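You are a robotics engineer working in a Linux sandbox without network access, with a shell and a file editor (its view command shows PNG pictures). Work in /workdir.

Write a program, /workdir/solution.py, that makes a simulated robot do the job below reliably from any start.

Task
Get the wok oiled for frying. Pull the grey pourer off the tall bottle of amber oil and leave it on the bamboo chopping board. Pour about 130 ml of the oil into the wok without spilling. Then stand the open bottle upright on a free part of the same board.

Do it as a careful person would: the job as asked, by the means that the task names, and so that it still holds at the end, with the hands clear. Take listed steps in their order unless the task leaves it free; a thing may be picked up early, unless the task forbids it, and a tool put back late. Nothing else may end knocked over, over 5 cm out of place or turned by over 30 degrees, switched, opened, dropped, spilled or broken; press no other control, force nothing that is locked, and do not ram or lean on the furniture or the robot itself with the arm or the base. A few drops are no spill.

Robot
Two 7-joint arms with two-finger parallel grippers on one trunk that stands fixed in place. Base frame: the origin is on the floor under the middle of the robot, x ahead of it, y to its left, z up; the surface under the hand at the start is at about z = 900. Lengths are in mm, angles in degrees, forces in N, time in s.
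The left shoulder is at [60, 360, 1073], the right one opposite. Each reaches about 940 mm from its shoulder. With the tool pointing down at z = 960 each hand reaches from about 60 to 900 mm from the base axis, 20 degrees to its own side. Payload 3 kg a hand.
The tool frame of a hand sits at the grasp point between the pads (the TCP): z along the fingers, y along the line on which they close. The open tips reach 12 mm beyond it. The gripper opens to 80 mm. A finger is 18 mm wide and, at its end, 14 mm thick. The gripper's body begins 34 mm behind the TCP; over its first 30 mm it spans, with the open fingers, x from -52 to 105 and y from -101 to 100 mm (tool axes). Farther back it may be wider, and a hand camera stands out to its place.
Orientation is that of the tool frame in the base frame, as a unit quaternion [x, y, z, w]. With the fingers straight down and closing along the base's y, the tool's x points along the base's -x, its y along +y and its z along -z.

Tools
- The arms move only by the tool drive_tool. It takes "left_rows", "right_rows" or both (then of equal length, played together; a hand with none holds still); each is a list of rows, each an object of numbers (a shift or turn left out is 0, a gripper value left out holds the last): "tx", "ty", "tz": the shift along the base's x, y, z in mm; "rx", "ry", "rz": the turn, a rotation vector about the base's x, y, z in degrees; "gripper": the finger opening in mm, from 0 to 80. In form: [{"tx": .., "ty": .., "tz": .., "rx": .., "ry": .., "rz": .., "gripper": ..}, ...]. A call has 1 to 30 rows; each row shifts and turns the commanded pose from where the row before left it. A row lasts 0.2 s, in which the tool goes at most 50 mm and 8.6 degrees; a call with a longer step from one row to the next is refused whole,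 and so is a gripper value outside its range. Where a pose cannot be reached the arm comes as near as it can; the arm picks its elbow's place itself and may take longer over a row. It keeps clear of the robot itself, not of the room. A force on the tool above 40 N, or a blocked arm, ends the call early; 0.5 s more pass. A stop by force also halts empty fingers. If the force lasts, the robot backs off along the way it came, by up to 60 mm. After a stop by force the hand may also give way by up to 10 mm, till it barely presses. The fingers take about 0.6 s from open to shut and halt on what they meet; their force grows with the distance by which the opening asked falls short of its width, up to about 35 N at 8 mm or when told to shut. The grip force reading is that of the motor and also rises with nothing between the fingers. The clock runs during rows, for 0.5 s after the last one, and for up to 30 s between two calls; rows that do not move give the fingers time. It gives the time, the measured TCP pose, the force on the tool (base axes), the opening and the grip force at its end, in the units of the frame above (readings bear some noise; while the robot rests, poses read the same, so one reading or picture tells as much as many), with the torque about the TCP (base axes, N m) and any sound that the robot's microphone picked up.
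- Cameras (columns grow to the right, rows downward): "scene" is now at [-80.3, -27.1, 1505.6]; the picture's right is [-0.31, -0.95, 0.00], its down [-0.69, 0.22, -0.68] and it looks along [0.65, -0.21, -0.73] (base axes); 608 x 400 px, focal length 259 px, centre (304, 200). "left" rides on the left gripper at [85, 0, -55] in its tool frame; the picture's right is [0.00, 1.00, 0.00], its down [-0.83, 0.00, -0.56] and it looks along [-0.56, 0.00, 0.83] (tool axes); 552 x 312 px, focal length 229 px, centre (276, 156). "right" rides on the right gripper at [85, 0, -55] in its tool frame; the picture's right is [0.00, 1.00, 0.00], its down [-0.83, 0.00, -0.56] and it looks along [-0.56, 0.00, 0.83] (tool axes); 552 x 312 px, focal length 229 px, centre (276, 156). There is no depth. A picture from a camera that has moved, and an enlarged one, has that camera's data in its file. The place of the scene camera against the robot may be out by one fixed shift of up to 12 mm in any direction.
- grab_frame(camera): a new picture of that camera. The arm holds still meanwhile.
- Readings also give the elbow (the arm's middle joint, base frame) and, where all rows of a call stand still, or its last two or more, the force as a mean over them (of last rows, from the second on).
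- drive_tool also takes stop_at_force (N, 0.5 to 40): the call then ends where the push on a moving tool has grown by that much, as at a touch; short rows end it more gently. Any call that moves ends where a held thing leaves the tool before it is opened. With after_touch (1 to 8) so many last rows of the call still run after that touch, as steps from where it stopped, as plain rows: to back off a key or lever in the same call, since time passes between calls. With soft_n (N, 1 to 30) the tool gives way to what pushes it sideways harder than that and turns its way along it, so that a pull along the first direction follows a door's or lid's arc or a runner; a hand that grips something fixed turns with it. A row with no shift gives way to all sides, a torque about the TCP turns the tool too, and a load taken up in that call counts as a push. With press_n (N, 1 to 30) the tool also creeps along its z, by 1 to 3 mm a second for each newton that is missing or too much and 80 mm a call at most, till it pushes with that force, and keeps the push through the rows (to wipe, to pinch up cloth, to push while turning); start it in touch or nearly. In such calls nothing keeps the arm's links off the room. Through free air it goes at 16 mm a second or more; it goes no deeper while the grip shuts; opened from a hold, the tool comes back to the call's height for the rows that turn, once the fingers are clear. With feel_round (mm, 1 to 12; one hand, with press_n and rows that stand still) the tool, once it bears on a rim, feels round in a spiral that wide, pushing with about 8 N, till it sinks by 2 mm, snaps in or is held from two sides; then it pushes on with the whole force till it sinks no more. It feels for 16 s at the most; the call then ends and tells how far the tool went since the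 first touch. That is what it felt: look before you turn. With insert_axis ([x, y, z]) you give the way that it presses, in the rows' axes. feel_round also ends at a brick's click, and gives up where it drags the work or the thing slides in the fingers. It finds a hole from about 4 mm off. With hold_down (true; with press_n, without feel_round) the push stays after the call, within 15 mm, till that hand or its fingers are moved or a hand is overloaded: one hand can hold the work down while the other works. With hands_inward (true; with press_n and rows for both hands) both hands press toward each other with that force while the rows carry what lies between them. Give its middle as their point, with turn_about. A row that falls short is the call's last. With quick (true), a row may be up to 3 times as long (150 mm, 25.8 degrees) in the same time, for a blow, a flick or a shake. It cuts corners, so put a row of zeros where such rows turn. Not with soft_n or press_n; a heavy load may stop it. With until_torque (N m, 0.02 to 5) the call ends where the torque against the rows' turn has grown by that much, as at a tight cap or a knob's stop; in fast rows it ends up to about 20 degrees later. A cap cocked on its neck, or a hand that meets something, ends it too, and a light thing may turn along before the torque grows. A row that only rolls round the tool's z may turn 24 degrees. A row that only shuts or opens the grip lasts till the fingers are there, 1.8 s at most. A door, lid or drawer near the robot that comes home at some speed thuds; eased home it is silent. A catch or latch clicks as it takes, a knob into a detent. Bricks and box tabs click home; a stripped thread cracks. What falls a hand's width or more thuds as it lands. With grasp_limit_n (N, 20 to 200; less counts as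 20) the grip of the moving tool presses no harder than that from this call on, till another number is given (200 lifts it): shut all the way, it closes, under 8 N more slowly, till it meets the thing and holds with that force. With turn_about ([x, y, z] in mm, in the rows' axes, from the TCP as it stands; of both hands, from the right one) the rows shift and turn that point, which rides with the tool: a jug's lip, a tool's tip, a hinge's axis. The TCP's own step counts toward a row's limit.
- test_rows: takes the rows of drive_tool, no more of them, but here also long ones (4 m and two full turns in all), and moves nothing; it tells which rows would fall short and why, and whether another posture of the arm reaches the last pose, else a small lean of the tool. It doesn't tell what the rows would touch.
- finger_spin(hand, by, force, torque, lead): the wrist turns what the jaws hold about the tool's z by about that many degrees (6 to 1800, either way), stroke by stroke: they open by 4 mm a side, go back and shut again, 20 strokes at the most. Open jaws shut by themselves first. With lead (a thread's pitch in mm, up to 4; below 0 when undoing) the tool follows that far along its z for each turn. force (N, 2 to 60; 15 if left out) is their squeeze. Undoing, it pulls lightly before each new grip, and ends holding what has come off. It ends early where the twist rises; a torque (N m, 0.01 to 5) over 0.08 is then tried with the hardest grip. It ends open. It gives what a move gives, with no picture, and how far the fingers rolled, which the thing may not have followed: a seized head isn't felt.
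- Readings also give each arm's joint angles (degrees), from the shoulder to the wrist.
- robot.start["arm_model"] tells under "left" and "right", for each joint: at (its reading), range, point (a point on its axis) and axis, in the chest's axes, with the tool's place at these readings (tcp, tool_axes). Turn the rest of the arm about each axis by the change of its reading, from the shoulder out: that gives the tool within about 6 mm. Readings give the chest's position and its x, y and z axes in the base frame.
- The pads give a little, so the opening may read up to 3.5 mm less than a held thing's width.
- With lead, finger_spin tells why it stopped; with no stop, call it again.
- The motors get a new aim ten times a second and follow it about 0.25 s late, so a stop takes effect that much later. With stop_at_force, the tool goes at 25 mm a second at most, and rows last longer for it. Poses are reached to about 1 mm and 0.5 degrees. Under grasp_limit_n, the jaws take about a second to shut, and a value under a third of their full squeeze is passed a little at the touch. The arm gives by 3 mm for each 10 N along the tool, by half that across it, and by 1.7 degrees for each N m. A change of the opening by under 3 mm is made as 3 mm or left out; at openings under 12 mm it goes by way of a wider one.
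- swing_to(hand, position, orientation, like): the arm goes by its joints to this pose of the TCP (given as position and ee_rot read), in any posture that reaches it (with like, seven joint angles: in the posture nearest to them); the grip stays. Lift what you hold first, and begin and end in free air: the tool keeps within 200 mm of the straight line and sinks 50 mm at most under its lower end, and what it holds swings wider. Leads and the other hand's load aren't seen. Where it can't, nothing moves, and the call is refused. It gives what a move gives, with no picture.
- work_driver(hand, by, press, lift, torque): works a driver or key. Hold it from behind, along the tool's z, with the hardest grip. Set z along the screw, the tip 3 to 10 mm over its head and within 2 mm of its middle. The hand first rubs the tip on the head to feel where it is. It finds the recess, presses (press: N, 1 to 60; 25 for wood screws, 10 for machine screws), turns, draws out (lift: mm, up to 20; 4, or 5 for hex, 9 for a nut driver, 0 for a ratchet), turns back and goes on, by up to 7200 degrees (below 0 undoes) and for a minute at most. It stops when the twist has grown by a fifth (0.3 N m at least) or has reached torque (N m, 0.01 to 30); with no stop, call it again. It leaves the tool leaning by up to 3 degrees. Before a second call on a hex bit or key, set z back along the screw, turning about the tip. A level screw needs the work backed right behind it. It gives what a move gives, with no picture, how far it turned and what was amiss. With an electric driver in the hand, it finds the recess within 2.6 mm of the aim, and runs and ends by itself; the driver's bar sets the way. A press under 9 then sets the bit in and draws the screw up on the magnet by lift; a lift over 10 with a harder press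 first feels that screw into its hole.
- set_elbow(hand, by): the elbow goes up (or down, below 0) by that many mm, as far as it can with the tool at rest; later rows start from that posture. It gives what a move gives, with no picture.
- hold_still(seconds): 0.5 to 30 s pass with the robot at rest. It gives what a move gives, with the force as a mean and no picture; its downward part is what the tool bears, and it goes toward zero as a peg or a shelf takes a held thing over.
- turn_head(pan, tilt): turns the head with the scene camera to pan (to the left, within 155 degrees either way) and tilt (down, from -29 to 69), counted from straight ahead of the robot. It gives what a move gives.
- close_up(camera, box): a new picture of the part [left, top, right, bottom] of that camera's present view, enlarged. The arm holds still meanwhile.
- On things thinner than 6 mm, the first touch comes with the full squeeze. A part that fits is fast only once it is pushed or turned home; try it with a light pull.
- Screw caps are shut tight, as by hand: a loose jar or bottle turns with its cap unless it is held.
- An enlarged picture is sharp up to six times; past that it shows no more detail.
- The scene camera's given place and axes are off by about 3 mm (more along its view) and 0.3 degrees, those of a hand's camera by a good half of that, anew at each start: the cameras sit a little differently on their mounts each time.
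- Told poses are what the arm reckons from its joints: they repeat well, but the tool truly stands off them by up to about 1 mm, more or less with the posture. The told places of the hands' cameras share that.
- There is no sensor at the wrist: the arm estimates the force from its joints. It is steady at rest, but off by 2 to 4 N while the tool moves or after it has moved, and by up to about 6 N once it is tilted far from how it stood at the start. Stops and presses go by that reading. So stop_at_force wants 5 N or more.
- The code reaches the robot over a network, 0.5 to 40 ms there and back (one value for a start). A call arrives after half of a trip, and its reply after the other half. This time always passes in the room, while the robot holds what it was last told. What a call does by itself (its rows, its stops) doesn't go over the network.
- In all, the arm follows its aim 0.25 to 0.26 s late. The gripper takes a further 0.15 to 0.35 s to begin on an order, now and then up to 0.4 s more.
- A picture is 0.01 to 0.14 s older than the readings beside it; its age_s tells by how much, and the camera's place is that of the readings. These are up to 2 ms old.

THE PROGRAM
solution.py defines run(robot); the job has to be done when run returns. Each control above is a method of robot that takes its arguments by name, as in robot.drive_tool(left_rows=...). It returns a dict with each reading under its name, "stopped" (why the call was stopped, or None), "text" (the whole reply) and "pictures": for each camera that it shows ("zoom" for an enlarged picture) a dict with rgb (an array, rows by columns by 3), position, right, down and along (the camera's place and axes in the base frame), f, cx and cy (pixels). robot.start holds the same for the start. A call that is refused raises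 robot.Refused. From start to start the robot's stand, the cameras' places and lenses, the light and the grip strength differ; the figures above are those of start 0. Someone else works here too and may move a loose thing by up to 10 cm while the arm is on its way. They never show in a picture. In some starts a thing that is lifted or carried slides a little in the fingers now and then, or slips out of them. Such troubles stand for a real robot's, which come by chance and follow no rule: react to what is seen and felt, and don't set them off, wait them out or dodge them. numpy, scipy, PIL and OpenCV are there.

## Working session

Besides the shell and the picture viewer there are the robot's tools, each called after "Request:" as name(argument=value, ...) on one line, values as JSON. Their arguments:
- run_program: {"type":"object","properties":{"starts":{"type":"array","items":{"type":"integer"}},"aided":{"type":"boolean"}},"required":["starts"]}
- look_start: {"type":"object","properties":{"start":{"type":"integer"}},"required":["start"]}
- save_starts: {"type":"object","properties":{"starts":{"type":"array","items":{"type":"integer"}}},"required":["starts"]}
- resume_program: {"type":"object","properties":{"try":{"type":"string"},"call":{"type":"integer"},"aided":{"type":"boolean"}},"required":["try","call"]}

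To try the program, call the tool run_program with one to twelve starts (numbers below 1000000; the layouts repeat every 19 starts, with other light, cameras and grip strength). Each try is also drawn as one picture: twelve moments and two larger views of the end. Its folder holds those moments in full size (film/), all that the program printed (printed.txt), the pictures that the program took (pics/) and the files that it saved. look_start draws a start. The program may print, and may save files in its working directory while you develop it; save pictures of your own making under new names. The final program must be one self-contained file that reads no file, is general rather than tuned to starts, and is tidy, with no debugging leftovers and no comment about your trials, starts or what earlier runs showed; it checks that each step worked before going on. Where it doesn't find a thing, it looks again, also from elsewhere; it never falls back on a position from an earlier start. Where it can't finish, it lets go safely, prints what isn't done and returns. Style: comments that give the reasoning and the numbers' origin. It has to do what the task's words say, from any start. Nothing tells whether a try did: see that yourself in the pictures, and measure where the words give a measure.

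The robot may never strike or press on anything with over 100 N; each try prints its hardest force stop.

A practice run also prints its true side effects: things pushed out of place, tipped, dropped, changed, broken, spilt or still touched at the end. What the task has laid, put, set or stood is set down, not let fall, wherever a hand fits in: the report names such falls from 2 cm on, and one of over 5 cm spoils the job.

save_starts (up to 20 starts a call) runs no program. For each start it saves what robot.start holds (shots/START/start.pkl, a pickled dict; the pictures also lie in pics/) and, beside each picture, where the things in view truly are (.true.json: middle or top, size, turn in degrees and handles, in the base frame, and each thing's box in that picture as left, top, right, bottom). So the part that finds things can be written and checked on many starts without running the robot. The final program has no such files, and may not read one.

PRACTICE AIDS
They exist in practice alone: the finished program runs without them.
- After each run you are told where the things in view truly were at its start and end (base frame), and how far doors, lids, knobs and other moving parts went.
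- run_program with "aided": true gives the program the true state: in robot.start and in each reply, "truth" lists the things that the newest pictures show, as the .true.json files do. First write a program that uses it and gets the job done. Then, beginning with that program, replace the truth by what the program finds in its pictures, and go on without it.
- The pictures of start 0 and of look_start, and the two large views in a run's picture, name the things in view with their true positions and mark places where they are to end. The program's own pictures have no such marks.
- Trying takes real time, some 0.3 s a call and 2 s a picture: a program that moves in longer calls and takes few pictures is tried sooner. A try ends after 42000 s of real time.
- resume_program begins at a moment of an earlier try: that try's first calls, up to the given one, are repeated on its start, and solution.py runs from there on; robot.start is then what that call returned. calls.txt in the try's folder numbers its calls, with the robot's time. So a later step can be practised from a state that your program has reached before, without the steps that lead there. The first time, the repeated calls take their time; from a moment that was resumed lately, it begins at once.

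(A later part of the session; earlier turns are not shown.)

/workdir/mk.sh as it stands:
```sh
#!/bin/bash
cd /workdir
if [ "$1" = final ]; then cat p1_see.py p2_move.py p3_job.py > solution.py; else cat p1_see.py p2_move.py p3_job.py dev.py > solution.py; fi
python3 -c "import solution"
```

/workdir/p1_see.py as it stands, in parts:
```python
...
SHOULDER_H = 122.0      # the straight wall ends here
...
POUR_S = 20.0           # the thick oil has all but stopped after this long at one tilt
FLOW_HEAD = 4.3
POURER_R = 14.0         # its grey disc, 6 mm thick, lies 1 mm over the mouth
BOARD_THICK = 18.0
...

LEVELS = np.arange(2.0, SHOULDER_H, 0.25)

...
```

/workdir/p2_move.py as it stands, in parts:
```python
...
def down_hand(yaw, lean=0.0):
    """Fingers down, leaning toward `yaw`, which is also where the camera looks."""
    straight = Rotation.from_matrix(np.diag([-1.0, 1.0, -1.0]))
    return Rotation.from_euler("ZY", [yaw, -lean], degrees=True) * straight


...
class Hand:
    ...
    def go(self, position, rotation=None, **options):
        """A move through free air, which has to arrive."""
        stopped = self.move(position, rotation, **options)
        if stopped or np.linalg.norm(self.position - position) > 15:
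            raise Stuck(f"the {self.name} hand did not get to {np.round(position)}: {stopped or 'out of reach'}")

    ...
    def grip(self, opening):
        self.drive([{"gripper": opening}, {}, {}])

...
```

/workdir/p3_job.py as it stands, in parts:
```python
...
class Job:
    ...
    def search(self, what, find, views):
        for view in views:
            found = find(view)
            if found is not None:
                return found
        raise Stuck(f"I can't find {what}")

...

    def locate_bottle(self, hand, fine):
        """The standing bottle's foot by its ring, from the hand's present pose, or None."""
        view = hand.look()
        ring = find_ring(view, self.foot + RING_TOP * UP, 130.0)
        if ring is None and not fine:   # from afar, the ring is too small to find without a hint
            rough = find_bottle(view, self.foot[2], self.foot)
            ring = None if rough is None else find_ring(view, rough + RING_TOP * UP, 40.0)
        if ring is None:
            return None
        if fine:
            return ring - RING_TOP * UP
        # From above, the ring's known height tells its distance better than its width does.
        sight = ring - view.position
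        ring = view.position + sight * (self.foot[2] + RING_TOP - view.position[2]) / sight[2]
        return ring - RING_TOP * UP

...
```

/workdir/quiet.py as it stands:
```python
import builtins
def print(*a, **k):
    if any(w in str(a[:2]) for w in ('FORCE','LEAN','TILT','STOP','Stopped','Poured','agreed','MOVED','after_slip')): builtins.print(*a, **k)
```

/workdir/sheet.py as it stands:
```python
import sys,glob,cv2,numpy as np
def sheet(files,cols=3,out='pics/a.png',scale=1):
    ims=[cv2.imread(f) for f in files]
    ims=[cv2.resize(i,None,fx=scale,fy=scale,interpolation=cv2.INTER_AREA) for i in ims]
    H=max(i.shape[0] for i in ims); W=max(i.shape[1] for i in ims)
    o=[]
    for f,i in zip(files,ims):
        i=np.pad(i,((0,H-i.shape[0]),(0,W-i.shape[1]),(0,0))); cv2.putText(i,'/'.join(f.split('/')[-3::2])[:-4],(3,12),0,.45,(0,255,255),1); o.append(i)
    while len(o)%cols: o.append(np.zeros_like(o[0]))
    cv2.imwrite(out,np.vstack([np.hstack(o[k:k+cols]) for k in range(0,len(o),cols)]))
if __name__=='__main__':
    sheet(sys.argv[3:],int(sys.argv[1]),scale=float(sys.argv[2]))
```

```bash
cd /workdir && grep -h "locate_bottle.*True" runs/008*/printed.txt runs/009*/printed.txt runs/011*/printed.txt | awk '{print $3, $0}' | cut -c1-110 | sed 's/locate_bottle//' | python3 -c "
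import sys,re,numpy as np
L={'left':[],'right':[]}
for l in sys.stdin:
    m=re.search(r'-> \[([^\]]*)\]',l)
    if m: L[l.split()[0]].append(float(m.group(1).split()[2]))
for k,v in L.items(): print(k,v)
"; grep -h "grip left 0" runs/009*/printed.txt runs/011*/printed.txt | head -30
```

```text
left [902.4, 902.2, 898.5, 902.6, 902.1, 898.9, 901.2, 900.8]
right [901.1, 901.4, 901.4, 900.9, 900.8, 900.9, 900.4, 900.7, 901.1, 900.9, 919.1, 901.4, 901.1, 901.0, 901.1, 919.5, 899.2, 900.0, 899.6, 899.4, 900.0, 917.6, 900.0, 899.8, 900.1, 900.3, 917.9, 900.5, 900.4, 900.5, 900.4, 918.0, 901.6, 901.4, 901.3, 901.5, 919.9]
18 grip left 0 -> None [ 838.8  -49.  1005.6] 63.4
63 grip left 0 -> None [ 528.4   70.4 1140.9] 26.2
15 grip left 0 -> None [ 840.2   50.9 1004.1] 63.3
57 grip left 0 -> None [ 547.   155.5 1140.9] 26.3
15 grip left 0 -> None [ 789.6   -0.8 1004.6] 63.5
59 grip left 0 -> None [ 490.5  112.3 1140.3] 26.2
15 grip left 0 -> None [ 840.6  -48.8 1005.1] 63.2
58 grip left 0 -> None [ 543.    54.5 1140.4] 25.9
16 grip left 0 -> None [ 788.8    0.6 1005.5] 63.3
58 grip left 0 -> None [ 484.5  108.5 1140.9] 25.8
```

```bash
cd /workdir && cp p1_see.py p1_old.py && cp p2_move.py p2_old.py && cp p3_job.py p3_old.py && python3 - <<'E'
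import re
s=open('p1_see.py').read()
s=s.replace("FLOW_HEAD = 4.3\n","FLOW_HEAD = 3.45        # depth of oil over the lip at that time, from levels read after such pours\n")
s=s.replace("LEVELS = np.arange(2.0, SHOULDER_H, 0.25)","LEVELS = np.arange(2.0, SHOULDER_H - 8, 0.25)    # the shoulder's bend looks like an edge too")
open('p1_see.py','w').write(s)
E
./mk.sh && cat quiet.py >> solution.py && python3 -c "import solution"
```

```text
(no output)
```

Request:
run_program(starts=[20,21,22,23,24,25,26,27,28,29,30,31])

```text
start 20: the program ran to its end; ended at 154 s after 95 calls; force stops 0; side effects: none; picture: runs/013_start20/film.png
truly, at the start (base frame, mm): oil bottle middle [790.0, 50.0, 1013.0], turned -90.0 degrees; wok middle [440.0, -321.0, 1016.0], turned -148.0 degrees; bamboo chopping board middle [730.0, 360.0, 909.0], turned -90.0 degrees; pourer lid middle [790.0, 45.0, 1156.0], turned to -0.0 degrees (shut 0.0, open 75.0); oil pourer middle [790.0, 50.0, 1140.0], turned -90.0 degrees; carrot stick middle [658.0, 323.0, 929.0], turned 20.0 degrees; carrot stick middle [680.0, 334.0, 932.0], turned 26.0 degrees; carrot stick middle [662.0, 337.0, 924.0], turned -5.0 degrees; carrot stick middle [677.0, 342.0, 931.0], turned 22.0 degrees; carrot stick middle [674.0, 324.0, 925.0], turned -4.0 degrees; carrot stick middle [674.0, 330.0, 925.0], turned -6.0 degrees; carrot stick middle [670.0, 313.0, 920.0], turned 2.0 degrees; carrot stick middle [667.0, 356.0, 924.0], turned -15.0 degrees; carrot stick middle [673.0, 342.0, 926.0], turned -10.0 degrees; carrot stick middle [672.0, 348.0, 925.0], turned -11.0 degrees; carrot stick middle [672.0, 319.0, 920.0], turned -2.0 degrees
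truly, at the end (base frame, mm): oil bottle middle [632.0, 201.0, 1031.0], turned -88.0 degrees; wok middle [440.0, -321.0, 1016.0], turned -148.0 degrees; bamboo chopping board middle [730.0, 360.0, 909.0], turned -90.0 degrees; dip dish middle [610.0, 75.0, 920.0], turned -90.0 degrees; dial middle [610.0, -15.0, 948.0], turned to 0.0 degrees (shut 0.0, open 355.0); carrot stick middle [658.0, 323.0, 929.0], turned 20.0 degrees; carrot stick middle [670.0, 313.0, 920.0], turned 2.0 degrees; carrot stick middle [674.0, 324.0, 925.0], turned -4.0 degrees; carrot stick middle [672.0, 319.0, 920.0], turned -2.0 degrees; carrot stick middle [680.0, 334.0, 932.0], turned 26.0 degrees; carrot stick middle [662.0, 337.0, 924.0], turned -5.0 degrees; carrot stick middle [674.0, 330.0, 925.0], turned -6.0 degrees; kitchen timer middle [610.0, -15.0, 917.0], turned -90.0 degrees; carrot stick middle [677.0, 342.0, 931.0], turned 22.0 degrees; carrot stick middle [696.0, 303.0, 920.0], turned 23.0 degrees; carrot stick middle [673.0, 342.0, 926.0], turned -10.0 degrees
truly, parts that move: pourer lid turns from 0 (shut) to 75 (open) degrees: -0 at the start, -0 to -0 on the way, -0 at the end; dial turns from 0 (shut) to 355 (open) degrees: 0 at the start, 0 to 0 on the way, 0 at the end
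45 agreed_level [..] -> None best 73.75 0.143 rival 102.0 0.015
46 agreed_level [..] -> 73.5 best 73.75 0.145 rival 53.25 0.022
  TILT 95.69
132 agreed_level [..] -> None best 25.75 0.151 rival 81.25 0.015
133 agreed_level [..] -> 25.2 best 25.25 0.108 rival 76.25 0.014
Poured about 132 ml.

start 21: the program ran to its end; ended at 152 s after 95 calls; force stops 0; side effects: none; picture: runs/013_start21/film.png
truly, at the start (base frame, mm): oil bottle middle [840.0, 50.0, 1013.0], turned -90.0 degrees; wok middle [490.0, -321.0, 1016.0], turned -148.0 degrees; bamboo chopping board middle [780.0, 360.0, 909.0], turned -90.0 degrees; dial middle [660.0, -15.0, 948.0], turned to 0.0 degrees (shut 0.0, open 355.0); pourer lid middle [840.0, 45.0, 1156.0], turned to -0.0 degrees (shut 0.0, open 75.0); oil pourer middle [840.0, 50.0, 1140.0], turned -90.0 degrees; kitchen timer middle [660.0, -15.0, 917.0], turned -90.0 degrees; dip dish middle [660.0, 75.0, 920.0], turned -90.0 degrees
truly, at the end (base frame, mm): oil bottle middle [678.0, 201.0, 1031.0], turned -88.0 degrees; wok middle [490.0, -321.0, 1016.0], turned -148.0 degrees; bamboo chopping board middle [780.0, 360.0, 909.0], turned -90.0 degrees; dip dish middle [660.0, 75.0, 920.0], turned -90.0 degrees; dial middle [660.0, -15.0, 948.0], turned to 0.0 degrees (shut 0.0, open 355.0); carrot stick middle [708.0, 323.0, 929.0], turned 20.0 degrees; carrot stick middle [720.0, 313.0, 920.0], turned 2.0 degrees; carrot stick middle [724.0, 324.0, 925.0], turned -4.0 degrees; carrot stick middle [722.0, 319.0, 920.0], turned -2.0 degrees; carrot stick middle [730.0, 334.0, 932.0], turned 26.0 degrees; carrot stick middle [712.0, 337.0, 924.0], turned -5.0 degrees; carrot stick middle [724.0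, 330.0, 925.0], turned -6.0 degrees; kitchen timer middle [660.0, -15.0, 917.0], turned -90.0 degrees; carrot stick middle [727.0, 342.0, 931.0], turned 22.0 degrees; carrot stick middle [746.0, 303.0, 920.0], turned 23.0 degrees; carrot stick middle [723.0, 342.0, 926.0], turned -10.0 degrees
truly, parts that move: dial turns from 0 (shut) to 355 (open) degrees: 0 at the start, 0 to 0 on the way, 0 at the end; pourer lid turns from 0 (shut) to 75 (open) degrees: -0 at the start, -0 to -0 on the way, -0 at the end
44 agreed_level [..] -> None best 66.25 0.188 rival 57.0 0.017
45 agreed_level [..] -> 66.0 best 66.0 0.134 rival 53.5 0.034
  TILT 97.57
129 agreed_level [..] -> None best 17.5 0.110 rival 22.75 0.027
130 agreed_level [..] -> 17.5 best 18.0 0.120 rival 96.25 0.018
Poured about 133 ml.

start 22: the program ran to its end; ended at 153 s after 95 calls; force stops 0; side effects: none; picture: runs/013_start22/film.png
truly, at the start (base frame, mm): oil bottle middle [790.0, 0.0, 1013.0], turned -90.0 degrees; wok middle [440.0, -371.0, 1016.0], turned -148.0 degrees; bamboo chopping board middle [730.0, 310.0, 909.0], turned -90.0 degrees; pourer lid middle [790.0, -5.0, 1156.0], turned to -0.0 degrees (shut 0.0, open 75.0); oil pourer middle [790.0, 0.0, 1140.0], turned -90.0 degrees; carrot stick middle [658.0, 273.0, 929.0], turned 20.0 degrees; carrot stick middle [680.0, 284.0, 932.0], turned 26.0 degrees; carrot stick middle [677.0, 292.0, 931.0], turned 22.0 degrees; carrot stick middle [662.0, 287.0, 924.0], turned -5.0 degrees; carrot stick middle [674.0, 274.0, 925.0], turned -4.0 degrees; carrot stick middle [670.0, 263.0, 920.0], turned 2.0 degrees; carrot stick middle [673.0, 292.0, 926.0], turned -10.0 degrees; carrot stick middle [672.0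, 298.0, 925.0], turned -11.0 degrees; carrot stick middle [667.0, 306.0, 924.0], turned -15.0 degrees; dip dish middle [610.0, 25.0, 920.0], turned -90.0 degrees
truly, at the end (base frame, mm): oil bottle middle [630.0, 147.0, 1031.0], turned -89.0 degrees; wok middle [440.0, -371.0, 1016.0], turned -148.0 degrees; bamboo chopping board middle [730.0, 310.0, 909.0], turned -90.0 degrees; dip dish middle [610.0, 25.0, 920.0], turned -90.0 degrees; dial middle [610.0, -65.0, 948.0], turned to 0.0 degrees (shut 0.0, open 355.0); carrot stick middle [658.0, 273.0, 929.0], turned 20.0 degrees; carrot stick middle [670.0, 263.0, 920.0], turned 2.0 degrees; kitchen timer middle [610.0, -65.0, 917.0], turned -90.0 degrees; carrot stick middle [674.0, 274.0, 925.0], turned -4.0 degrees; carrot stick middle [672.0, 269.0, 920.0], turned -2.0 degrees; carrot stick middle [680.0, 284.0, 932.0], turned 26.0 degrees; carrot stick middle [662.0, 287.0, 924.0], turned -5.0 degrees; carrot stick middle [674.0, 280.0, 925.0], turned -6.0 degrees; carrot stick middle [677.0, 292.0, 931.0], turned 22.0 degrees; carrot stick middle [696.0, 253.0, 920.0], turned 23.0 degrees; carrot stick middle [673.0, 292.0, 926.0], turned -10.0 degrees
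truly, parts that move: pourer lid turns from 0 (shut) to 75 (open) degrees: -0 at the start, -0 to -0 on the way, -0 at the end; dial turns from 0 (shut) to 355 (open) degrees: 0 at the start, 0 to 0 on the way, 0 at the end
46 agreed_level [..] -> None best 72.5 0.138 rival 63.5 0.020
47 agreed_level [..] -> 72.5 best 73.0 0.146 rival 95.75 0.023
  TILT 95.52
131 agreed_level [..] -> None best 25.5 0.120 rival 86.5 0.016
132 agreed_level [..] -> 25.0 best 25.0 0.097 rival 72.75 0.017
Poured about 130 ml.

start 23: the program ran to its end; ended at 225 s after 133 calls; force stops 0; side effects: none; picture: runs/013_start23/film.png
truly, at the start (base frame, mm): oil bottle middle [840.0, -50.0, 1013.0], turned -90.0 degrees; wok middle [490.0, -421.0, 1016.0], turned -148.0 degrees; bamboo chopping board middle [780.0, 260.0, 909.0], turned -90.0 degrees; dial middle [660.0, -115.0, 948.0], turned to 0.0 degrees (shut 0.0, open 355.0); carrot stick middle [708.0, 223.0, 929.0], turned 20.0 degrees; oil pourer middle [840.0, -50.0, 1140.0], turned -90.0 degrees; carrot stick middle [731.0, 234.0, 932.0], turned 26.0 degrees; carrot stick middle [727.0, 242.0, 931.0], turned 22.0 degrees; carrot stick middle [712.0, 237.0, 924.0], turned -5.0 degrees; carrot stick middle [717.0, 256.0, 924.0], turned -15.0 degrees; carrot stick middle [724.0, 271.0, 931.0], turned -12.0 degrees; carrot stick middle [728.0, 278.0, 931.0], turned -13.0 degrees; carrot stick middle [722.0, 248.0, 925.0], turned -11.0 degrees; carrot stick middle [724.0, 230.0, 925.0], turned -6.0 degrees; carrot stick middle [724.0, 224.0, 925.0], turned -4.0 degrees; carrot stick middle [723.0, 242.0, 926.0], turned -10.0 degrees
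truly, at the end (base frame, mm): oil bottle middle [681.0, 100.0, 1031.0], turned -88.0 degrees; wok middle [490.0, -421.0, 1016.0], turned -148.0 degrees; bamboo chopping board middle [780.0, 260.0, 909.0], turned -90.0 degrees; dip dish middle [660.0, -25.0, 920.0], turned -90.0 degrees; dial middle [660.0, -115.0, 948.0], turned to 0.0 degrees (shut 0.0, open 355.0); carrot stick middle [708.0, 223.0, 929.0], turned 20.0 degrees; carrot stick middle [720.0, 213.0, 920.0], turned 2.0 degrees; carrot stick middle [724.0, 224.0, 925.0], turned -4.0 degrees; kitchen timer middle [660.0, -115.0, 917.0], turned -90.0 degrees; carrot stick middle [722.0, 219.0, 920.0], turned -2.0 degrees; carrot stick middle [731.0, 234.0, 932.0], turned 26.0 degrees; carrot stick middle [712.0, 237.0, 924.0], turned -5.0 degrees; carrot stick middle [724.0, 230.0, 925.0], turned -6.0 degrees; carrot stick middle [727.0, 242.0, 931.0], turned 22.0 degrees; carrot stick middle [746.0, 203.0, 920.0], turned 23.0 degrees; carrot stick middle [723.0, 242.0, 926.0], turned -10.0 degrees
truly, parts that move: dial turns from 0 (shut) to 355 (open) degrees: 0 at the start, 0 to 0 on the way, 0 at the end; pourer lid turns from 0 (shut) to 75 (open) degrees: -0 at the start, -0 to -0 on the way, -0 at the end
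46 agreed_level [..] -> None best 81.5 0.128 rival 64.5 0.009
47 agreed_level [..] -> 81.8 best 82.0 0.122 rival 65.75 0.016
  STOP 80.9 stopped in row 5 (right hand): the held thing left the tool; the commanded pose is now the measured one
85 after_slip  right 15.0 -> None 
  TILT 93.3
143 agreed_level [..] -> None best 38.25 0.138 rival 86.75 0.021
144 agreed_level [..] -> 38.0 best 38.0 0.194 rival 109.25 0.011
  TILT 94.38
202 agreed_level [..] -> None best 27.25 0.104 rival 81.5 0.013
203 agreed_level [..] -> 27.2 best 27.5 0.070 rival 106.5 0.015
Poured about 149 ml.

start 24: the program ran to its end; ended at 151 s after 95 calls; force stops 0; side effects: none; picture: runs/013_start24/film.png
truly, at the start (base frame, mm): oil bottle middle [790.0, 50.0, 1013.0], turned -90.0 degrees; wok middle [440.0, -321.0, 1016.0], turned -148.0 degrees; bamboo chopping board middle [730.0, 360.0, 909.0], turned -90.0 degrees; pourer lid middle [790.0, 45.0, 1156.0], turned to -0.0 degrees (shut 0.0, open 75.0); oil pourer middle [790.0, 50.0, 1140.0], turned -90.0 degrees; dial middle [610.0, -15.0, 948.0], turned to 0.0 degrees (shut 0.0, open 355.0); carrot stick middle [658.0, 323.0, 929.0], turned 20.0 degrees; carrot stick middle [662.0, 337.0, 924.0], turned -5.0 degrees; carrot stick middle [681.0, 334.0, 932.0], turned 26.0 degrees; bottle cap middle [830.0, -35.0, 1053.0], turned -100.0 degrees; carrot stick middle [677.0, 342.0, 931.0], turned 22.0 degrees; carrot stick middle [674.0, 324.0, 925.0], turned -4.0 degrees; carrot stick middle [670.0, 313.0, 920.0], turned 2.0 degrees; carrot stick middle [674.0, 330.0, 925.0], turned -6.0 degrees; carrot stick middle [672.0, 319.0, 920.0], turned -2.0 degrees; carrot stick middle [667.0, 356.0, 924.0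], turned -15.0 degrees
truly, at the end (base frame, mm): oil bottle middle [630.0, 196.0, 1031.0], turned -88.0 degrees; wok middle [440.0, -321.0, 1016.0], turned -148.0 degrees; bamboo chopping board middle [730.0, 360.0, 909.0], turned -90.0 degrees; dip dish middle [610.0, 75.0, 920.0], turned -90.0 degrees; dial middle [610.0, -15.0, 948.0], turned to 0.0 degrees (shut 0.0, open 355.0); carrot stick middle [658.0, 323.0, 929.0], turned 20.0 degrees; kitchen timer middle [610.0, -15.0, 917.0], turned -90.0 degrees; carrot stick middle [670.0, 313.0, 920.0], turned 2.0 degrees; carrot stick middle [674.0, 324.0, 925.0], turned -4.0 degrees; carrot stick middle [672.0, 319.0, 920.0], turned -2.0 degrees; carrot stick middle [681.0, 334.0, 932.0], turned 26.0 degrees; carrot stick middle [662.0, 337.0, 924.0], turned -5.0 degrees; carrot stick middle [674.0, 330.0, 925.0], turned -6.0 degrees; carrot stick middle [677.0, 342.0, 931.0], turned 22.0 degrees; carrot stick middle [696.0, 303.0, 920.0], turned 23.0 degrees; carrot stick middle [673.0, 342.0, 926.0], turned -10.0 degrees
truly, parts that move: pourer lid turns from 0 (shut) to 75 (open) degrees: -0 at the start, -0 to -0 on the way, -0 at the end; dial turns from 0 (shut) to 355 (open) degrees: 0 at the start, 0 to 0 on the way, 0 at the end
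45 agreed_level [..] -> None best 74.25 0.156 rival 102.5 0.018
46 agreed_level [..] -> 74.5 best 74.75 0.169 rival 56.5 0.021
  TILT 95.1
128 agreed_level [..] -> None best 28.0 0.136 rival 85.25 0.015
129 agreed_level [..] -> 27.8 best 27.75 0.113 rival 104.25 0.009
Poured about 128 ml.

start 25: the program ran to its end; ended at 109 s after 63 calls; force stops 0; side effects: oil bottle tipped; oil bottle is still touched; picture: runs/013_start25/film.png
truly, at the start (base frame, mm): oil bottle middle [840.0, 50.0, 1013.0], turned -90.0 degrees; wok middle [490.0, -321.0, 1016.0], turned -148.0 degrees; bamboo chopping board middle [780.0, 360.0, 909.0], turned -90.0 degrees; carrot stick middle [708.0, 323.0, 929.0], turned 20.0 degrees; carrot stick middle [730.0, 334.0, 932.0], turned 26.0 degrees; carrot stick middle [727.0, 342.0, 931.0], turned 22.0 degrees; carrot stick middle [712.0, 337.0, 924.0], turned -5.0 degrees; carrot stick middle [724.0, 371.0, 931.0], turned -12.0 degrees; carrot stick middle [717.0, 356.0, 924.0], turned -15.0 degrees; carrot stick middle [724.0, 330.0, 925.0], turned -6.0 degrees; carrot stick middle [724.0, 324.0, 925.0], turned -4.0 degrees; carrot stick middle [722.0, 348.0, 925.0], turned -11.0 degrees; carrot stick middle [728.0, 378.0, 931.0], turned -13.0 degrees; carrot stick middle [723.0, 342.0, 926.0], turned -10.0 degrees; pourer lid middle [840.0, 45.0, 1156.0], turned to -0.0 degrees (shut 0.0, open 75.0); carrot stick middle [720.0, 313.0, 920.0], turned 2.0 degrees
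truly, at the end (base frame, mm): oil bottle middle [607.0, -165.0, 1159.0], turned 138.0 degrees; wok middle [490.0, -321.0, 1016.0], turned -148.0 degrees; bamboo chopping board middle [780.0, 360.0, 909.0], turned -90.0 degrees; dial middle [660.0, -15.0, 948.0], turned to 0.0 degrees (shut 0.0, open 355.0); kitchen timer middle [660.0, -15.0, 917.0], turned -90.0 degrees; wooden spatula middle [775.0, -105.0, 906.0], turned 1.0 degrees; bottle cap middle [880.0, -35.0, 1053.0], turned -100.0 degrees; teaspoon middle [745.0, 20.0, 907.0], turned -86.0 degrees; dip dish middle [660.0, 75.0, 920.0], turned -90.0 degrees; carrot slice middle [699.0, 488.0, 925.0], turned 104.0 degrees; soy sauce bottle middle [880.0, -35.0, 979.0], turned -100.0 degrees; carrot stick middle [728.0, 378.0, 931.0], turned -13.0 degrees; carrot stick middle [734.0, 387.0, 931.0], turned -19.0 degrees; carrot stick middle [724.0, 371.0, 931.0], turned -12.0 degrees; carrot stick middle [717.0, 356.0, 924.0], turned -15.0 degrees; carrot stick middle [740.0, 395.0, 930.0], turned -29.0 degrees
truly, parts that move: pourer lid turns from 0 (shut) to 75 (open) degrees: -0 at the start, -0 to -0 on the way, -0 at the end; dial turns from 0 (shut) to 355 (open) degrees: 0 at the start, 0 to 0 on the way, 0 at the end
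44 agreed_level [..] -> None best 80.0 0.121 rival 54.75 0.023
45 agreed_level [..] -> 79.8 best 80.25 0.141 rival 51.75 0.024
Stopped: the controller broke the call off; the robot may have moved. Not done: pour the oil, stand the bottle on the board.

start 26: the program ran to its end; ended at 70 s after 49 calls; force stops 0; side effects: oil bottle is still touched; picture: runs/013_start26/film.png
truly, at the start (base frame, mm): oil bottle middle [790.0, 0.0, 1013.0], turned -90.0 degrees; wok middle [440.0, -371.0, 1016.0], turned -148.0 degrees; bamboo chopping board middle [730.0, 310.0, 909.0], turned -90.0 degrees; pourer lid middle [790.0, -5.0, 1156.0], turned to -0.0 degrees (shut 0.0, open 75.0); bottle cap middle [830.0, -85.0, 1053.0], turned -100.0 degrees; oil pourer middle [790.0, 0.0, 1140.0], turned -90.0 degrees; dial middle [610.0, -65.0, 948.0], turned to 0.0 degrees (shut 0.0, open 355.0); wooden spatula middle [725.0, -155.0, 906.0], turned 1.0 degrees; carrot stick middle [681.0, 284.0, 932.0], turned 26.0 degrees; carrot stick middle [662.0, 287.0, 924.0], turned -5.0 degrees; carrot stick middle [677.0, 292.0, 931.0], turned 22.0 degrees; carrot stick middle [674.0, 274.0, 925.0], turned -4.0 degrees; carrot stick middle [667.0, 306.0, 924.0], turned -15.0 degrees; carrot stick middle [672.0, 298.0, 925.0], turned -11.0 degrees; carrot stick middle [673.0, 292.0, 926.0], turned -10.0 degrees; carrot stick middle [674.0, 321.0, 931.0], turned -12.0 degrees
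truly, at the end (base frame, mm): oil bottle middle [486.0, 107.0, 1014.0], turned -89.0 degrees; wok middle [440.0, -371.0, 1016.0], turned -148.0 degrees; bamboo chopping board middle [730.0, 310.0, 909.0], turned -90.0 degrees; dip dish middle [610.0, 25.0, 920.0], turned -90.0 degrees; dial middle [610.0, -65.0, 948.0], turned to 0.0 degrees (shut 0.0, open 355.0); kitchen timer middle [610.0, -65.0, 917.0], turned -90.0 degrees; carrot stick middle [658.0, 273.0, 929.0], turned 20.0 degrees; carrot stick middle [670.0, 263.0, 920.0], turned 2.0 degrees; carrot stick middle [672.0, 269.0, 920.0], turned -2.0 degrees; carrot stick middle [674.0, 274.0, 925.0], turned -4.0 degrees; carrot stick middle [662.0, 287.0, 924.0], turned -5.0 degrees; carrot stick middle [674.0, 280.0, 925.0], turned -6.0 degrees; carrot stick middle [647.0, 305.0, 920.0], turned -12.0 degrees; carrot stick middle [696.0, 253.0, 920.0], turned 23.0 degrees; carrot stick middle [681.0, 284.0, 932.0], turned 26.0 degrees; carrot stick middle [677.0, 292.0, 931.0], turned 22.0 degrees
truly, parts that move: pourer lid turns from 0 (shut) to 75 (open) degrees: -0 at the start, -0 to -0 on the way, -0 at the end; dial turns from 0 (shut) to 355 (open) degrees: 0 at the start, 0 to 0 on the way, 0 at the end
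48 agreed_level [..] -> None best 85.0 0.133 rival 69.0 0.012
49 agreed_level [..] -> 85.0 best 85.25 0.143 rival 53.0 0.019
  STOP 69.7 stopped in row 12 (left hand): the held thing left the tool; the commanded pose is now the measured one
Stopped: the left hand did not get to [ 629.  484. 1210.]: stopped in row 12 (left hand): the held thing left the tool; the commanded pose is now the measured one. Not done: leave the pourer on the board, pour the oil, stand the bottle on the board.

start 27: the program ran to its end; ended at 155 s after 95 calls; force stops 0; side effects: none; picture: runs/013_start27/film.png
truly, at the start (base frame, mm): oil bottle middle [840.0, -50.0, 1013.0], turned -90.0 degrees; wok middle [490.0, -421.0, 1016.0], turned -148.0 degrees; bamboo chopping board middle [780.0, 260.0, 909.0], turned -90.0 degrees
truly, at the end (base frame, mm): oil bottle middle [682.0, 97.0, 1031.0], turned -88.0 degrees; wok middle [490.0, -421.0, 1016.0], turned -148.0 degrees; bamboo chopping board middle [780.0, 260.0, 909.0], turned -90.0 degrees; dip dish middle [660.0, -25.0, 920.0], turned -90.0 degrees; dial middle [660.0, -115.0, 948.0], turned to 0.0 degrees (shut 0.0, open 355.0); carrot stick middle [708.0, 223.0, 929.0], turned 20.0 degrees; carrot stick middle [720.0, 213.0, 920.0], turned 2.0 degrees; kitchen timer middle [660.0, -115.0, 917.0], turned -90.0 degrees; carrot stick middle [724.0, 224.0, 925.0], turned -4.0 degrees; carrot stick middle [722.0, 219.0, 920.0], turned -2.0 degrees; carrot stick middle [730.0, 234.0, 932.0], turned 26.0 degrees; carrot stick middle [712.0, 237.0, 924.0], turned -5.0 degrees; carrot stick middle [724.0, 230.0, 925.0], turned -6.0 degrees; carrot stick middle [727.0, 242.0, 931.0], turned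 22.0 degrees; carrot stick middle [746.0, 203.0, 920.0], turned 23.0 degrees; carrot stick middle [723.0, 242.0, 926.0], turned -10.0 degrees
truly, parts that move: pourer lid turns from 0 (shut) to 75 (open) degrees: -0 at the start, -0 to -0 on the way, -0 at the end; dial turns from 0 (shut) to 355 (open) degrees: 0 at the start, 0 to 0 on the way, 0 at the end
46 agreed_level [..] -> None best 76.75 0.118 rival 92.0 0.021
47 agreed_level [..] -> 76.8 best 77.75 0.171 rival 72.5 0.018
  TILT 94.38
132 agreed_level [..] -> None best 31.0 0.083 rival 91.25 0.010
132 agreed_level [..] -> 31.0 best 31.25 0.144 rival 73.75 0.017
Poured about 125 ml.

start 28: the program ran to its end; ended at 152 s after 95 calls; force stops 0; side effects: none; picture: runs/013_start28/film.png
truly, at the start (base frame, mm): oil bottle middle [790.0, 50.0, 1013.0], turned -90.0 degrees; wok middle [440.0, -321.0, 1016.0], turned -148.0 degrees; bamboo chopping board middle [730.0, 360.0, 909.0], turned -90.0 degrees; pourer lid middle [790.0, 45.0, 1156.0], turned to -0.0 degrees (shut 0.0, open 75.0); oil pourer middle [790.0, 50.0, 1140.0], turned -90.0 degrees; carrot stick middle [658.0, 323.0, 929.0], turned 20.0 degrees; carrot stick middle [681.0, 334.0, 932.0], turned 26.0 degrees; carrot stick middle [677.0, 342.0, 931.0], turned 22.0 degrees; carrot stick middle [674.0, 324.0, 925.0], turned -4.0 degrees; carrot stick middle [674.0, 330.0, 925.0], turned -6.0 degrees; carrot stick middle [662.0, 337.0, 924.0], turned -5.0 degrees; carrot stick middle [670.0, 313.0, 920.0], turned 2.0 degrees; carrot stick middle [673.0, 342.0, 926.0], turned -10.0 degrees; carrot stick middle [672.0, 319.0, 920.0], turned -2.0 degrees; dial middle [610.0, -15.0, 948.0], turned to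 0.0 degrees (shut 0.0, open 355.0); carrot stick middle [672.0, 348.0, 925.0], turned -11.0 degrees
truly, at the end (base frame, mm): oil bottle middle [633.0, 205.0, 1031.0], turned -88.0 degrees; wok middle [440.0, -321.0, 1016.0], turned -148.0 degrees; bamboo chopping board middle [730.0, 360.0, 909.0], turned -90.0 degrees; dip dish middle [610.0, 75.0, 920.0], turned -90.0 degrees; dial middle [610.0, -15.0, 948.0], turned to 0.0 degrees (shut 0.0, open 355.0); carrot stick middle [658.0, 323.0, 929.0], turned 20.0 degrees; carrot stick middle [670.0, 313.0, 920.0], turned 2.0 degrees; carrot stick middle [674.0, 324.0, 925.0], turned -4.0 degrees; carrot stick middle [681.0, 334.0, 932.0], turned 26.0 degrees; carrot stick middle [672.0, 319.0, 920.0], turned -2.0 degrees; carrot stick middle [662.0, 337.0, 924.0], turned -5.0 degrees; carrot stick middle [674.0, 330.0, 925.0], turned -6.0 degrees; carrot stick middle [677.0, 342.0, 931.0], turned 22.0 degrees; carrot stick middle [696.0, 303.0, 920.0], turned 23.0 degrees; kitchen timer middle [610.0, -15.0, 917.0], turned -90.0 degrees; carrot stick middle [673.0, 342.0, 926.0], turned -10.0 degrees
truly, parts that move: pourer lid turns from 0 (shut) to 75 (open) degrees: -0 at the start, -0 to -0 on the way, -0 at the end; dial turns from 0 (shut) to 355 (open) degrees: 0 at the start, 0 to 0 on the way, 0 at the end
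44 agreed_level [..] -> None best 83.25 0.145 rival 75.0 0.016
45 agreed_level [..] -> 83.2 best 83.75 0.161 rival 54.5 0.019
  TILT 93.19
130 agreed_level [..] -> None best 37.25 0.178 rival 73.75 0.012
132 agreed_level [..] -> 37.2 best 37.5 0.212 rival 104.5 0.013
Poured about 126 ml.

start 29: the simulator could not run this start; take another

start 30: the program ran to its end; ended at 109 s after 65 calls; force stops 0; side effects: oil bottle tipped; oil bottle is still touched; picture: runs/013_start30/film.png
truly, at the start (base frame, mm): oil bottle middle [790.0, 0.0, 1013.0], turned -90.0 degrees; wok middle [440.0, -371.0, 1016.0], turned -148.0 degrees; bamboo chopping board middle [730.0, 310.0, 909.0], turned -90.0 degrees; carrot stick middle [658.0, 273.0, 929.0], turned 20.0 degrees; pourer lid middle [790.0, -5.0, 1156.0], turned to -0.0 degrees (shut 0.0, open 75.0); carrot stick middle [662.0, 287.0, 924.0], turned -5.0 degrees; carrot stick middle [680.0, 284.0, 932.0], turned 26.0 degrees; carrot stick middle [677.0, 292.0, 931.0], turned 22.0 degrees; carrot stick middle [674.0, 274.0, 925.0], turned -4.0 degrees; carrot stick middle [670.0, 263.0, 920.0], turned 2.0 degrees; carrot stick middle [667.0, 306.0, 924.0], turned -15.0 degrees; carrot stick middle [672.0, 298.0, 925.0], turned -11.0 degrees; carrot stick middle [673.0, 292.0, 926.0], turned -10.0 degrees; carrot stick middle [672.0, 269.0, 920.0], turned -2.0 degrees; carrot stick middle [674.0, 321.0, 931.0], turned -12.0 degrees; oil pourer middle [790.0, 0.0, 1140.0], turned -90.0 degrees
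truly, at the end (base frame, mm): oil bottle middle [538.0, -196.0, 1160.0], turned 136.0 degrees; wok middle [440.0, -371.0, 1016.0], turned -148.0 degrees; bamboo chopping board middle [730.0, 310.0, 909.0], turned -90.0 degrees; dial middle [610.0, -65.0, 948.0], turned to 0.0 degrees (shut 0.0, open 355.0); kitchen timer middle [610.0, -65.0, 917.0], turned -90.0 degrees; wooden spatula middle [725.0, -155.0, 906.0], turned 1.0 degrees; bottle cap middle [830.0, -85.0, 1053.0], turned -100.0 degrees; teaspoon middle [695.0, -30.0, 907.0], turned -86.0 degrees; dip dish middle [610.0, 25.0, 920.0], turned -90.0 degrees; carrot slice middle [649.0, 438.0, 925.0], turned 104.0 degrees; carrot stick middle [678.0, 328.0, 931.0], turned -13.0 degrees; carrot stick middle [684.0, 337.0, 931.0], turned -19.0 degrees; carrot stick middle [674.0, 321.0, 931.0], turned -12.0 degrees; carrot stick middle [667.0, 306.0, 924.0], turned -15.0 degrees; carrot stick middle [690.0, 345.0, 930.0], turned -29.0 degrees; soy sauce bottle middle [830.0, -85.0, 979.0], turned -100.0 degrees
truly, parts that move: pourer lid turns from 0 (shut) to 75 (open) degrees: -0 at the start, -0 to -0 on the way, -0 at the end; dial turns from 0 (shut) to 355 (open) degrees: 0 at the start, 0 to 0 on the way, 0 at the end
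44 agreed_level [..] -> None best 74.0 0.150 rival 101.75 0.014
45 agreed_level [..] -> 74.2 best 74.75 0.213 rival 48.0 0.022
Stopped: the controller broke the call off; the robot may have moved. Not done: pour the oil, stand the bottle on the board.

start 31: the program ran to its end; ended at 84 s after 64 calls; force stops 0; side effects: oil bottle is still touched; picture: runs/013_start31/film.png
truly, at the start (base frame, mm): oil bottle middle [790.0, 50.0, 1013.0], turned -90.0 degrees; wok middle [440.0, -321.0, 1016.0], turned -148.0 degrees; bamboo chopping board middle [730.0, 360.0, 909.0], turned -90.0 degrees; carrot stick middle [658.0, 323.0, 929.0], turned 20.0 degrees; dial middle [610.0, -15.0, 948.0], turned to 0.0 degrees (shut 0.0, open 355.0); carrot stick middle [680.0, 334.0, 932.0], turned 26.0 degrees; pourer lid middle [790.0, 45.0, 1156.0], turned to -0.0 degrees (shut 0.0, open 75.0); carrot stick middle [677.0, 342.0, 931.0], turned 22.0 degrees; carrot stick middle [662.0, 337.0, 924.0], turned -5.0 degrees; carrot stick middle [674.0, 371.0, 931.0], turned -12.0 degrees; carrot stick middle [678.0, 378.0, 931.0], turned -13.0 degrees; carrot stick middle [667.0, 356.0, 924.0], turned -15.0 degrees; carrot stick middle [674.0, 330.0, 925.0], turned -6.0 degrees; carrot stick middle [673.0, 342.0, 926.0], turned -10.0 degrees; carrot stick middle [674.0, 324.0, 925.0], turned -4.0 degrees; oil pourer middle [790.0, 50.0, 1140.0], turned -90.0 degrees
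truly, at the end (base frame, mm): oil bottle middle [487.0, 168.0, 1013.0], turned -88.0 degrees; wok middle [440.0, -321.0, 1016.0], turned -148.0 degrees; bamboo chopping board middle [730.0, 360.0, 909.0], turned -90.0 degrees; oil pourer middle [757.0, 553.0, 933.0], turned -37.0 degrees; pourer lid middle [758.0, 568.0, 940.0], turned to 0.0 degrees (shut 0.0, open 75.0); carrot slice middle [687.0, 473.0, 926.0], turned 3.0 degrees; carrot slice middle [649.0, 488.0, 925.0], turned 104.0 degrees; carrot slice middle [649.0, 489.0, 920.0], turned 102.0 degrees; green bean middle [673.0, 625.0, 914.0], turned -176.0 degrees; carrot offcut middle [728.0, 402.0, 920.0], turned -42.0 degrees; green bean middle [653.0, 630.0, 919.0], turned -174.0 degrees; carrot stick middle [690.0, 395.0, 930.0], turned -29.0 degrees; green bean middle [650.0, 637.0, 919.0], turned -176.0 degrees; green bean middle [691.0, 668.0, 915.0], turned 166.0 degrees; carrot slice middle [687.0, 392.0, 926.0], turned -21.0 degrees; carrot slice middle [687.0, 392.0, 921.0], turned -22.0 degrees
truly, parts that move: dial turns from 0 (shut) to 355 (open) degrees: 0 at the start, 0 to 0 on the way, 0 at the end; pourer lid turns from 0 (shut) to 75 (open) degrees: -0 at the start, -0 to -0 on the way, 0 at the end
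  STOP 18.5 stopped in row 4 (left hand): the held thing left the tool; the commanded pose is now the measured one
23 after_slip  left -55.0 -> None 
58 agreed_level [..] -> None best 78.75 0.098 rival 55.75 0.015
59 agreed_level [..] -> 79.0 best 79.25 0.128 rival 57.0 0.019
  STOP 84.4 stopped in row 4 (left hand): the held thing left the tool; the commanded pose is now the measured one
Stopped: the pourer slipped out. Not done: leave the pourer on the board, pour the oil, stand the bottle on the board.
```

```bash
cd /workdir; for s in 25 30 26 31; do echo == $s; tail -7 runs/013_start$s/calls.txt | cut -c1-200; ls runs/013_start$s/pics | tail -4 | tr '\n' ' '; done; nproc; free -g | head -2
```

```text
== 25
56 77.0 s drive_tool
57 79.1 s drive_tool
58 82.6 s drive_tool
59 82.6 s grab_frame
60 85.8 s drive_tool
61 88.3 s drive_tool
62 89.4 s drive_tool
060_left.json 060_left.png 072_right.json 072_right.png == 30
58 83.2 s drive_tool
59 83.2 s grab_frame
60 84.5 s drive_tool
61 84.5 s grab_frame
62 87.7 s drive_tool
63 90.2 s drive_tool
64 91.1 s drive_tool
073_right.json 073_right.png 075_right.json 075_right.png == 26
43 58.4 s drive_tool
44 59.3 s drive_tool
45 61.2 s drive_tool
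46 63.0 s drive_tool
47 65.7 s drive_tool
48 66.8 s drive_tool
49 69.7 s drive_tool
046_right.json 046_right.png 049_right.json 049_right.png == 31
58 74.3 s drive_tool
59 76.8 s drive_tool
60 78.0 s drive_tool
61 81.0 s drive_tool
62 81.0 s grab_frame
63 82.9 s drive_tool
64 84.4 s drive_tool
063_right.json 063_right.png 075_left.json 075_left.png 2
               total        used        free      shared  buff/cache   available
Mem:               3           0           3           0           0           3
```

View /workdir/runs/013_start26/film.png

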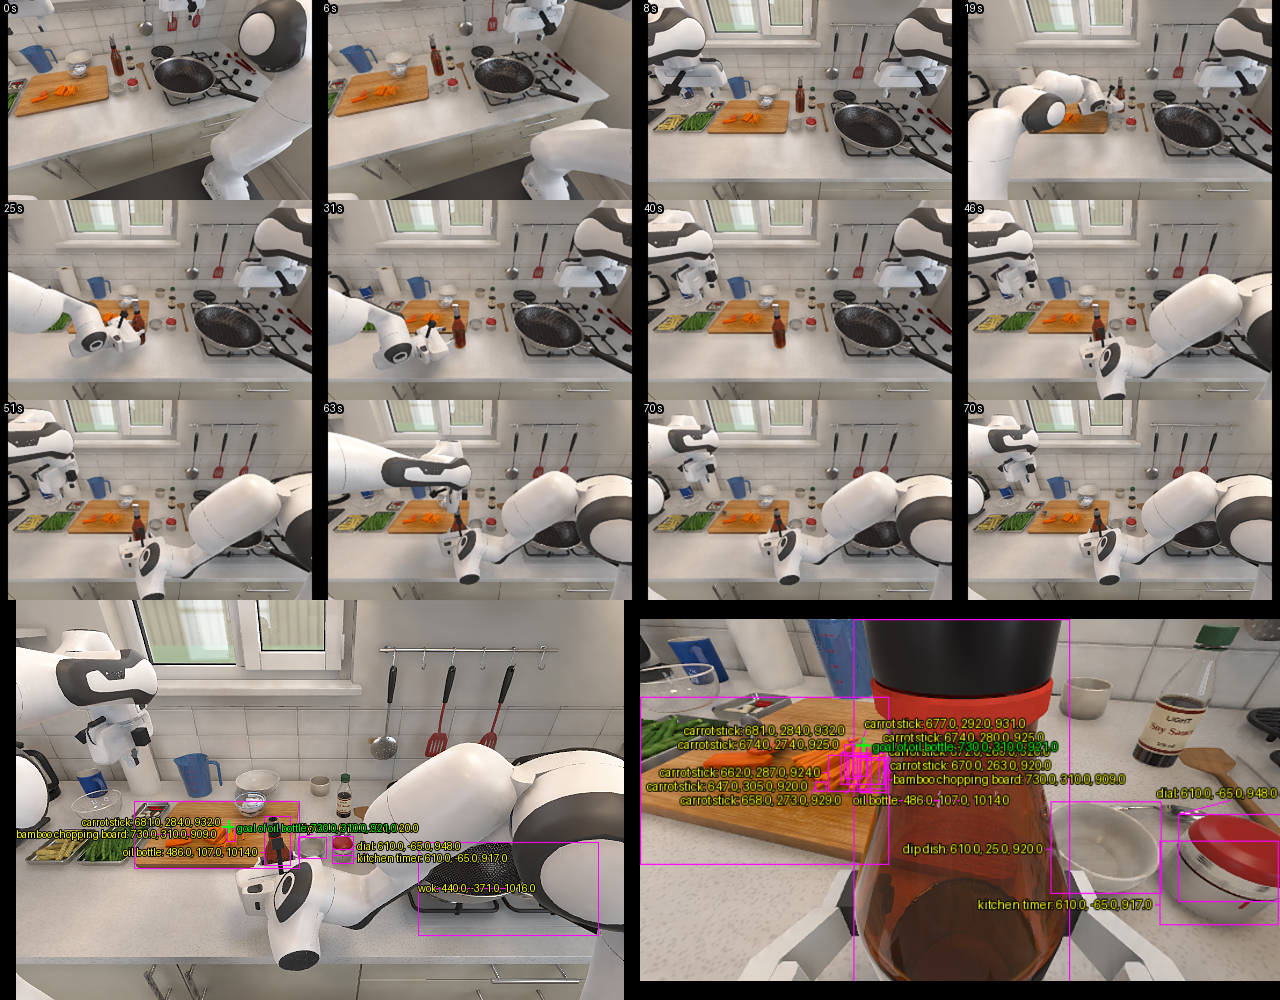

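```bash
cd /workdir && cat p1_see.py p2_move.py p3_job.py > solution.py && cat >> solution.py <<'E'

def run(robot):
    np.set_printoptions(precision=1, suppress=True, linewidth=200)
    job = Job(robot); L = job.left
    print(robot.start['text'][:900])
    def tr(r):
        for t in r.get('truth', []):
            if 'pourer' in t['name']: print('  ', t['name'], t['centre'], t.get('tilt'), t.get('yaw'), t.get('size'))
    r = robot.grab_frame(camera='left'); tr(r)
    print(L.position, L.opening, job.readings['left_grasp_force'])
    r = robot.hold_still(seconds=1); job.readings.update(r)
    print(L.position, L.opening, job.readings['left_grasp_force'])
    r = robot.grab_frame(camera='scene'); tr(r)
    L.grip(80)
    L.go(L.position + [0, 60, 0])
    r = robot.grab_frame(camera='left'); tr(r)
    L.go(L.position + [-50, 80, 0], down_hand(-90, 20))
    r = robot.grab_frame(camera='left'); tr(r)
E
```

```text
(no output)
```

Request:
resume_program(try="013_start26", call=49, aided=true)

```text
start 26: the program ran to its end; ended at 75 s after 8 calls; force stops 0; side effects: oil bottle is still touched; picture: runs/014_start26/film.png
truly, at the start (base frame, mm): oil bottle middle [790.0, 0.0, 1013.0], turned -90.0 degrees; wok middle [440.0, -371.0, 1016.0], turned -148.0 degrees; bamboo chopping board middle [730.0, 310.0, 909.0], turned -90.0 degrees; pourer lid middle [790.0, -5.0, 1156.0], turned to -0.0 degrees (shut 0.0, open 75.0); bottle cap middle [830.0, -85.0, 1053.0], turned -100.0 degrees; oil pourer middle [790.0, 0.0, 1140.0], turned -90.0 degrees; dial middle [610.0, -65.0, 948.0], turned to 0.0 degrees (shut 0.0, open 355.0); wooden spatula middle [725.0, -155.0, 906.0], turned 1.0 degrees; carrot stick middle [681.0,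 284.0, 932.0], turned 26.0 degrees; carrot stick middle [662.0, 287.0, 924.0], turned -5.0 degrees; carrot stick middle [677.0, 292.0, 931.0], turned 22.0 degrees; carrot stick middle [674.0, 274.0, 925.0], turned -4.0 degrees; carrot stick middle [667.0, 306.0, 924.0], turned -15.0 degrees; carrot stick middle [672.0, 298.0, 925.0], turned -11.0 degrees; carrot stick middle [673.0, 292.0, 926.0], turned -10.0 degrees; carrot stick middle [674.0, 321.0, 931.0], turned -12.0 degrees
truly, at the end (base frame, mm): oil bottle middle [486.0, 107.0, 1014.0], turned -89.0 degrees; wok middle [440.0, -371.0, 1016.0], turned -148.0 degrees; bamboo chopping board middle [730.0, 310.0, 909.0], turned -90.0 degrees; dip dish middle [610.0, 25.0, 920.0], turned -90.0 degrees; dial middle [610.0, -65.0, 948.0], turned to 0.0 degrees (shut 0.0, open 355.0); kitchen timer middle [610.0, -65.0, 917.0], turned -90.0 degrees; carrot stick middle [658.0, 273.0, 929.0], turned 20.0 degrees; carrot stick middle [670.0, 263.0, 920.0], turned 2.0 degrees; carrot stick middle [672.0, 269.0, 920.0], turned -2.0 degrees; carrot stick middle [674.0, 274.0, 925.0], turned -4.0 degrees; carrot stick middle [662.0, 287.0, 924.0], turned -5.0 degrees; carrot stick middle [674.0, 280.0, 925.0], turned -6.0 degrees; carrot stick middle [647.0, 305.0, 920.0], turned -12.0 degrees; carrot stick middle [696.0, 253.0, 920.0], turned 23.0 degrees; carrot stick middle [681.0, 284.0, 932.0], turned 26.0 degrees; carrot stick middle [677.0, 292.0, 931.0], turned 22.0 degrees
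truly, parts that move: pourer lid turns from 0 (shut) to 75 (open) degrees: -0 at the start, -0 to -0 on the way, -0 at the end; dial turns from 0 (shut) to 355 (open) degrees: 0 at the start, 0 to 0 on the way, 0 at the end
time_s: 69.7
left_position: [624.5, 470.8, 1209.5]
left_ee_rot: [0.707, 0.707, -0.002, 0.004]
left_wrist_force: [1.2, 1.1, -0.6]
left_torque: [-0.08, 0.08, -0.04]
left_opening: 0.0
left_grasp_force: 31.2
left_joint angles: [7.8, 2.5, -19.6, 95.2, 1.4, 82.4, -101.9]
left_elbow: [154.1, 375.0, 1384.9]
right_position: [487.3, 107.5, 1005.4]
right_ee_rot: [0.731, 0.095, 0.67, -0.087]
right_wrist_force: [0.5, -1.0, -2.7]
right_torque: [0.12, -0.15, 0.1]
right_opening: 62.3
right_grasp_force: 40.4
right_joint angles: [37.6, 14.4, 20.0, 130.3, -130.6, 62.7, -30.2]
right_elbow: [165.1, -244.0, 1359.9]
left joints allow a turn about the tool's z of: [100.0, -220.0]
chest position: [-0.3, -0.1, 1073.1]
chest axes: [[1.0, 0.0, 0.0001], [0.0, 1.0, 0.0001], [-0.0001, -0.0001, 1.0]]
head pan, tilt: [0.0, 32.1]
heard: thud
stopped in row 12 (left hand): the held thing left the tool; the commanded pose 
[ 624.5  470.8 1209.5] 0.0 31.2
[ 624.6  471.  1209.4] 0.0 32.0
```

```bash
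cd /workdir && ls runs/014_start26/pics/*.png; python3 sheet.py 2 1.3 $(ls runs/014_start26/pics/*.png | tail -4)
```

```text
runs/014_start26/pics/062_left.png
runs/014_start26/pics/064_scene.png
runs/014_start26/pics/067_left.png
runs/014_start26/pics/069_left.png
```

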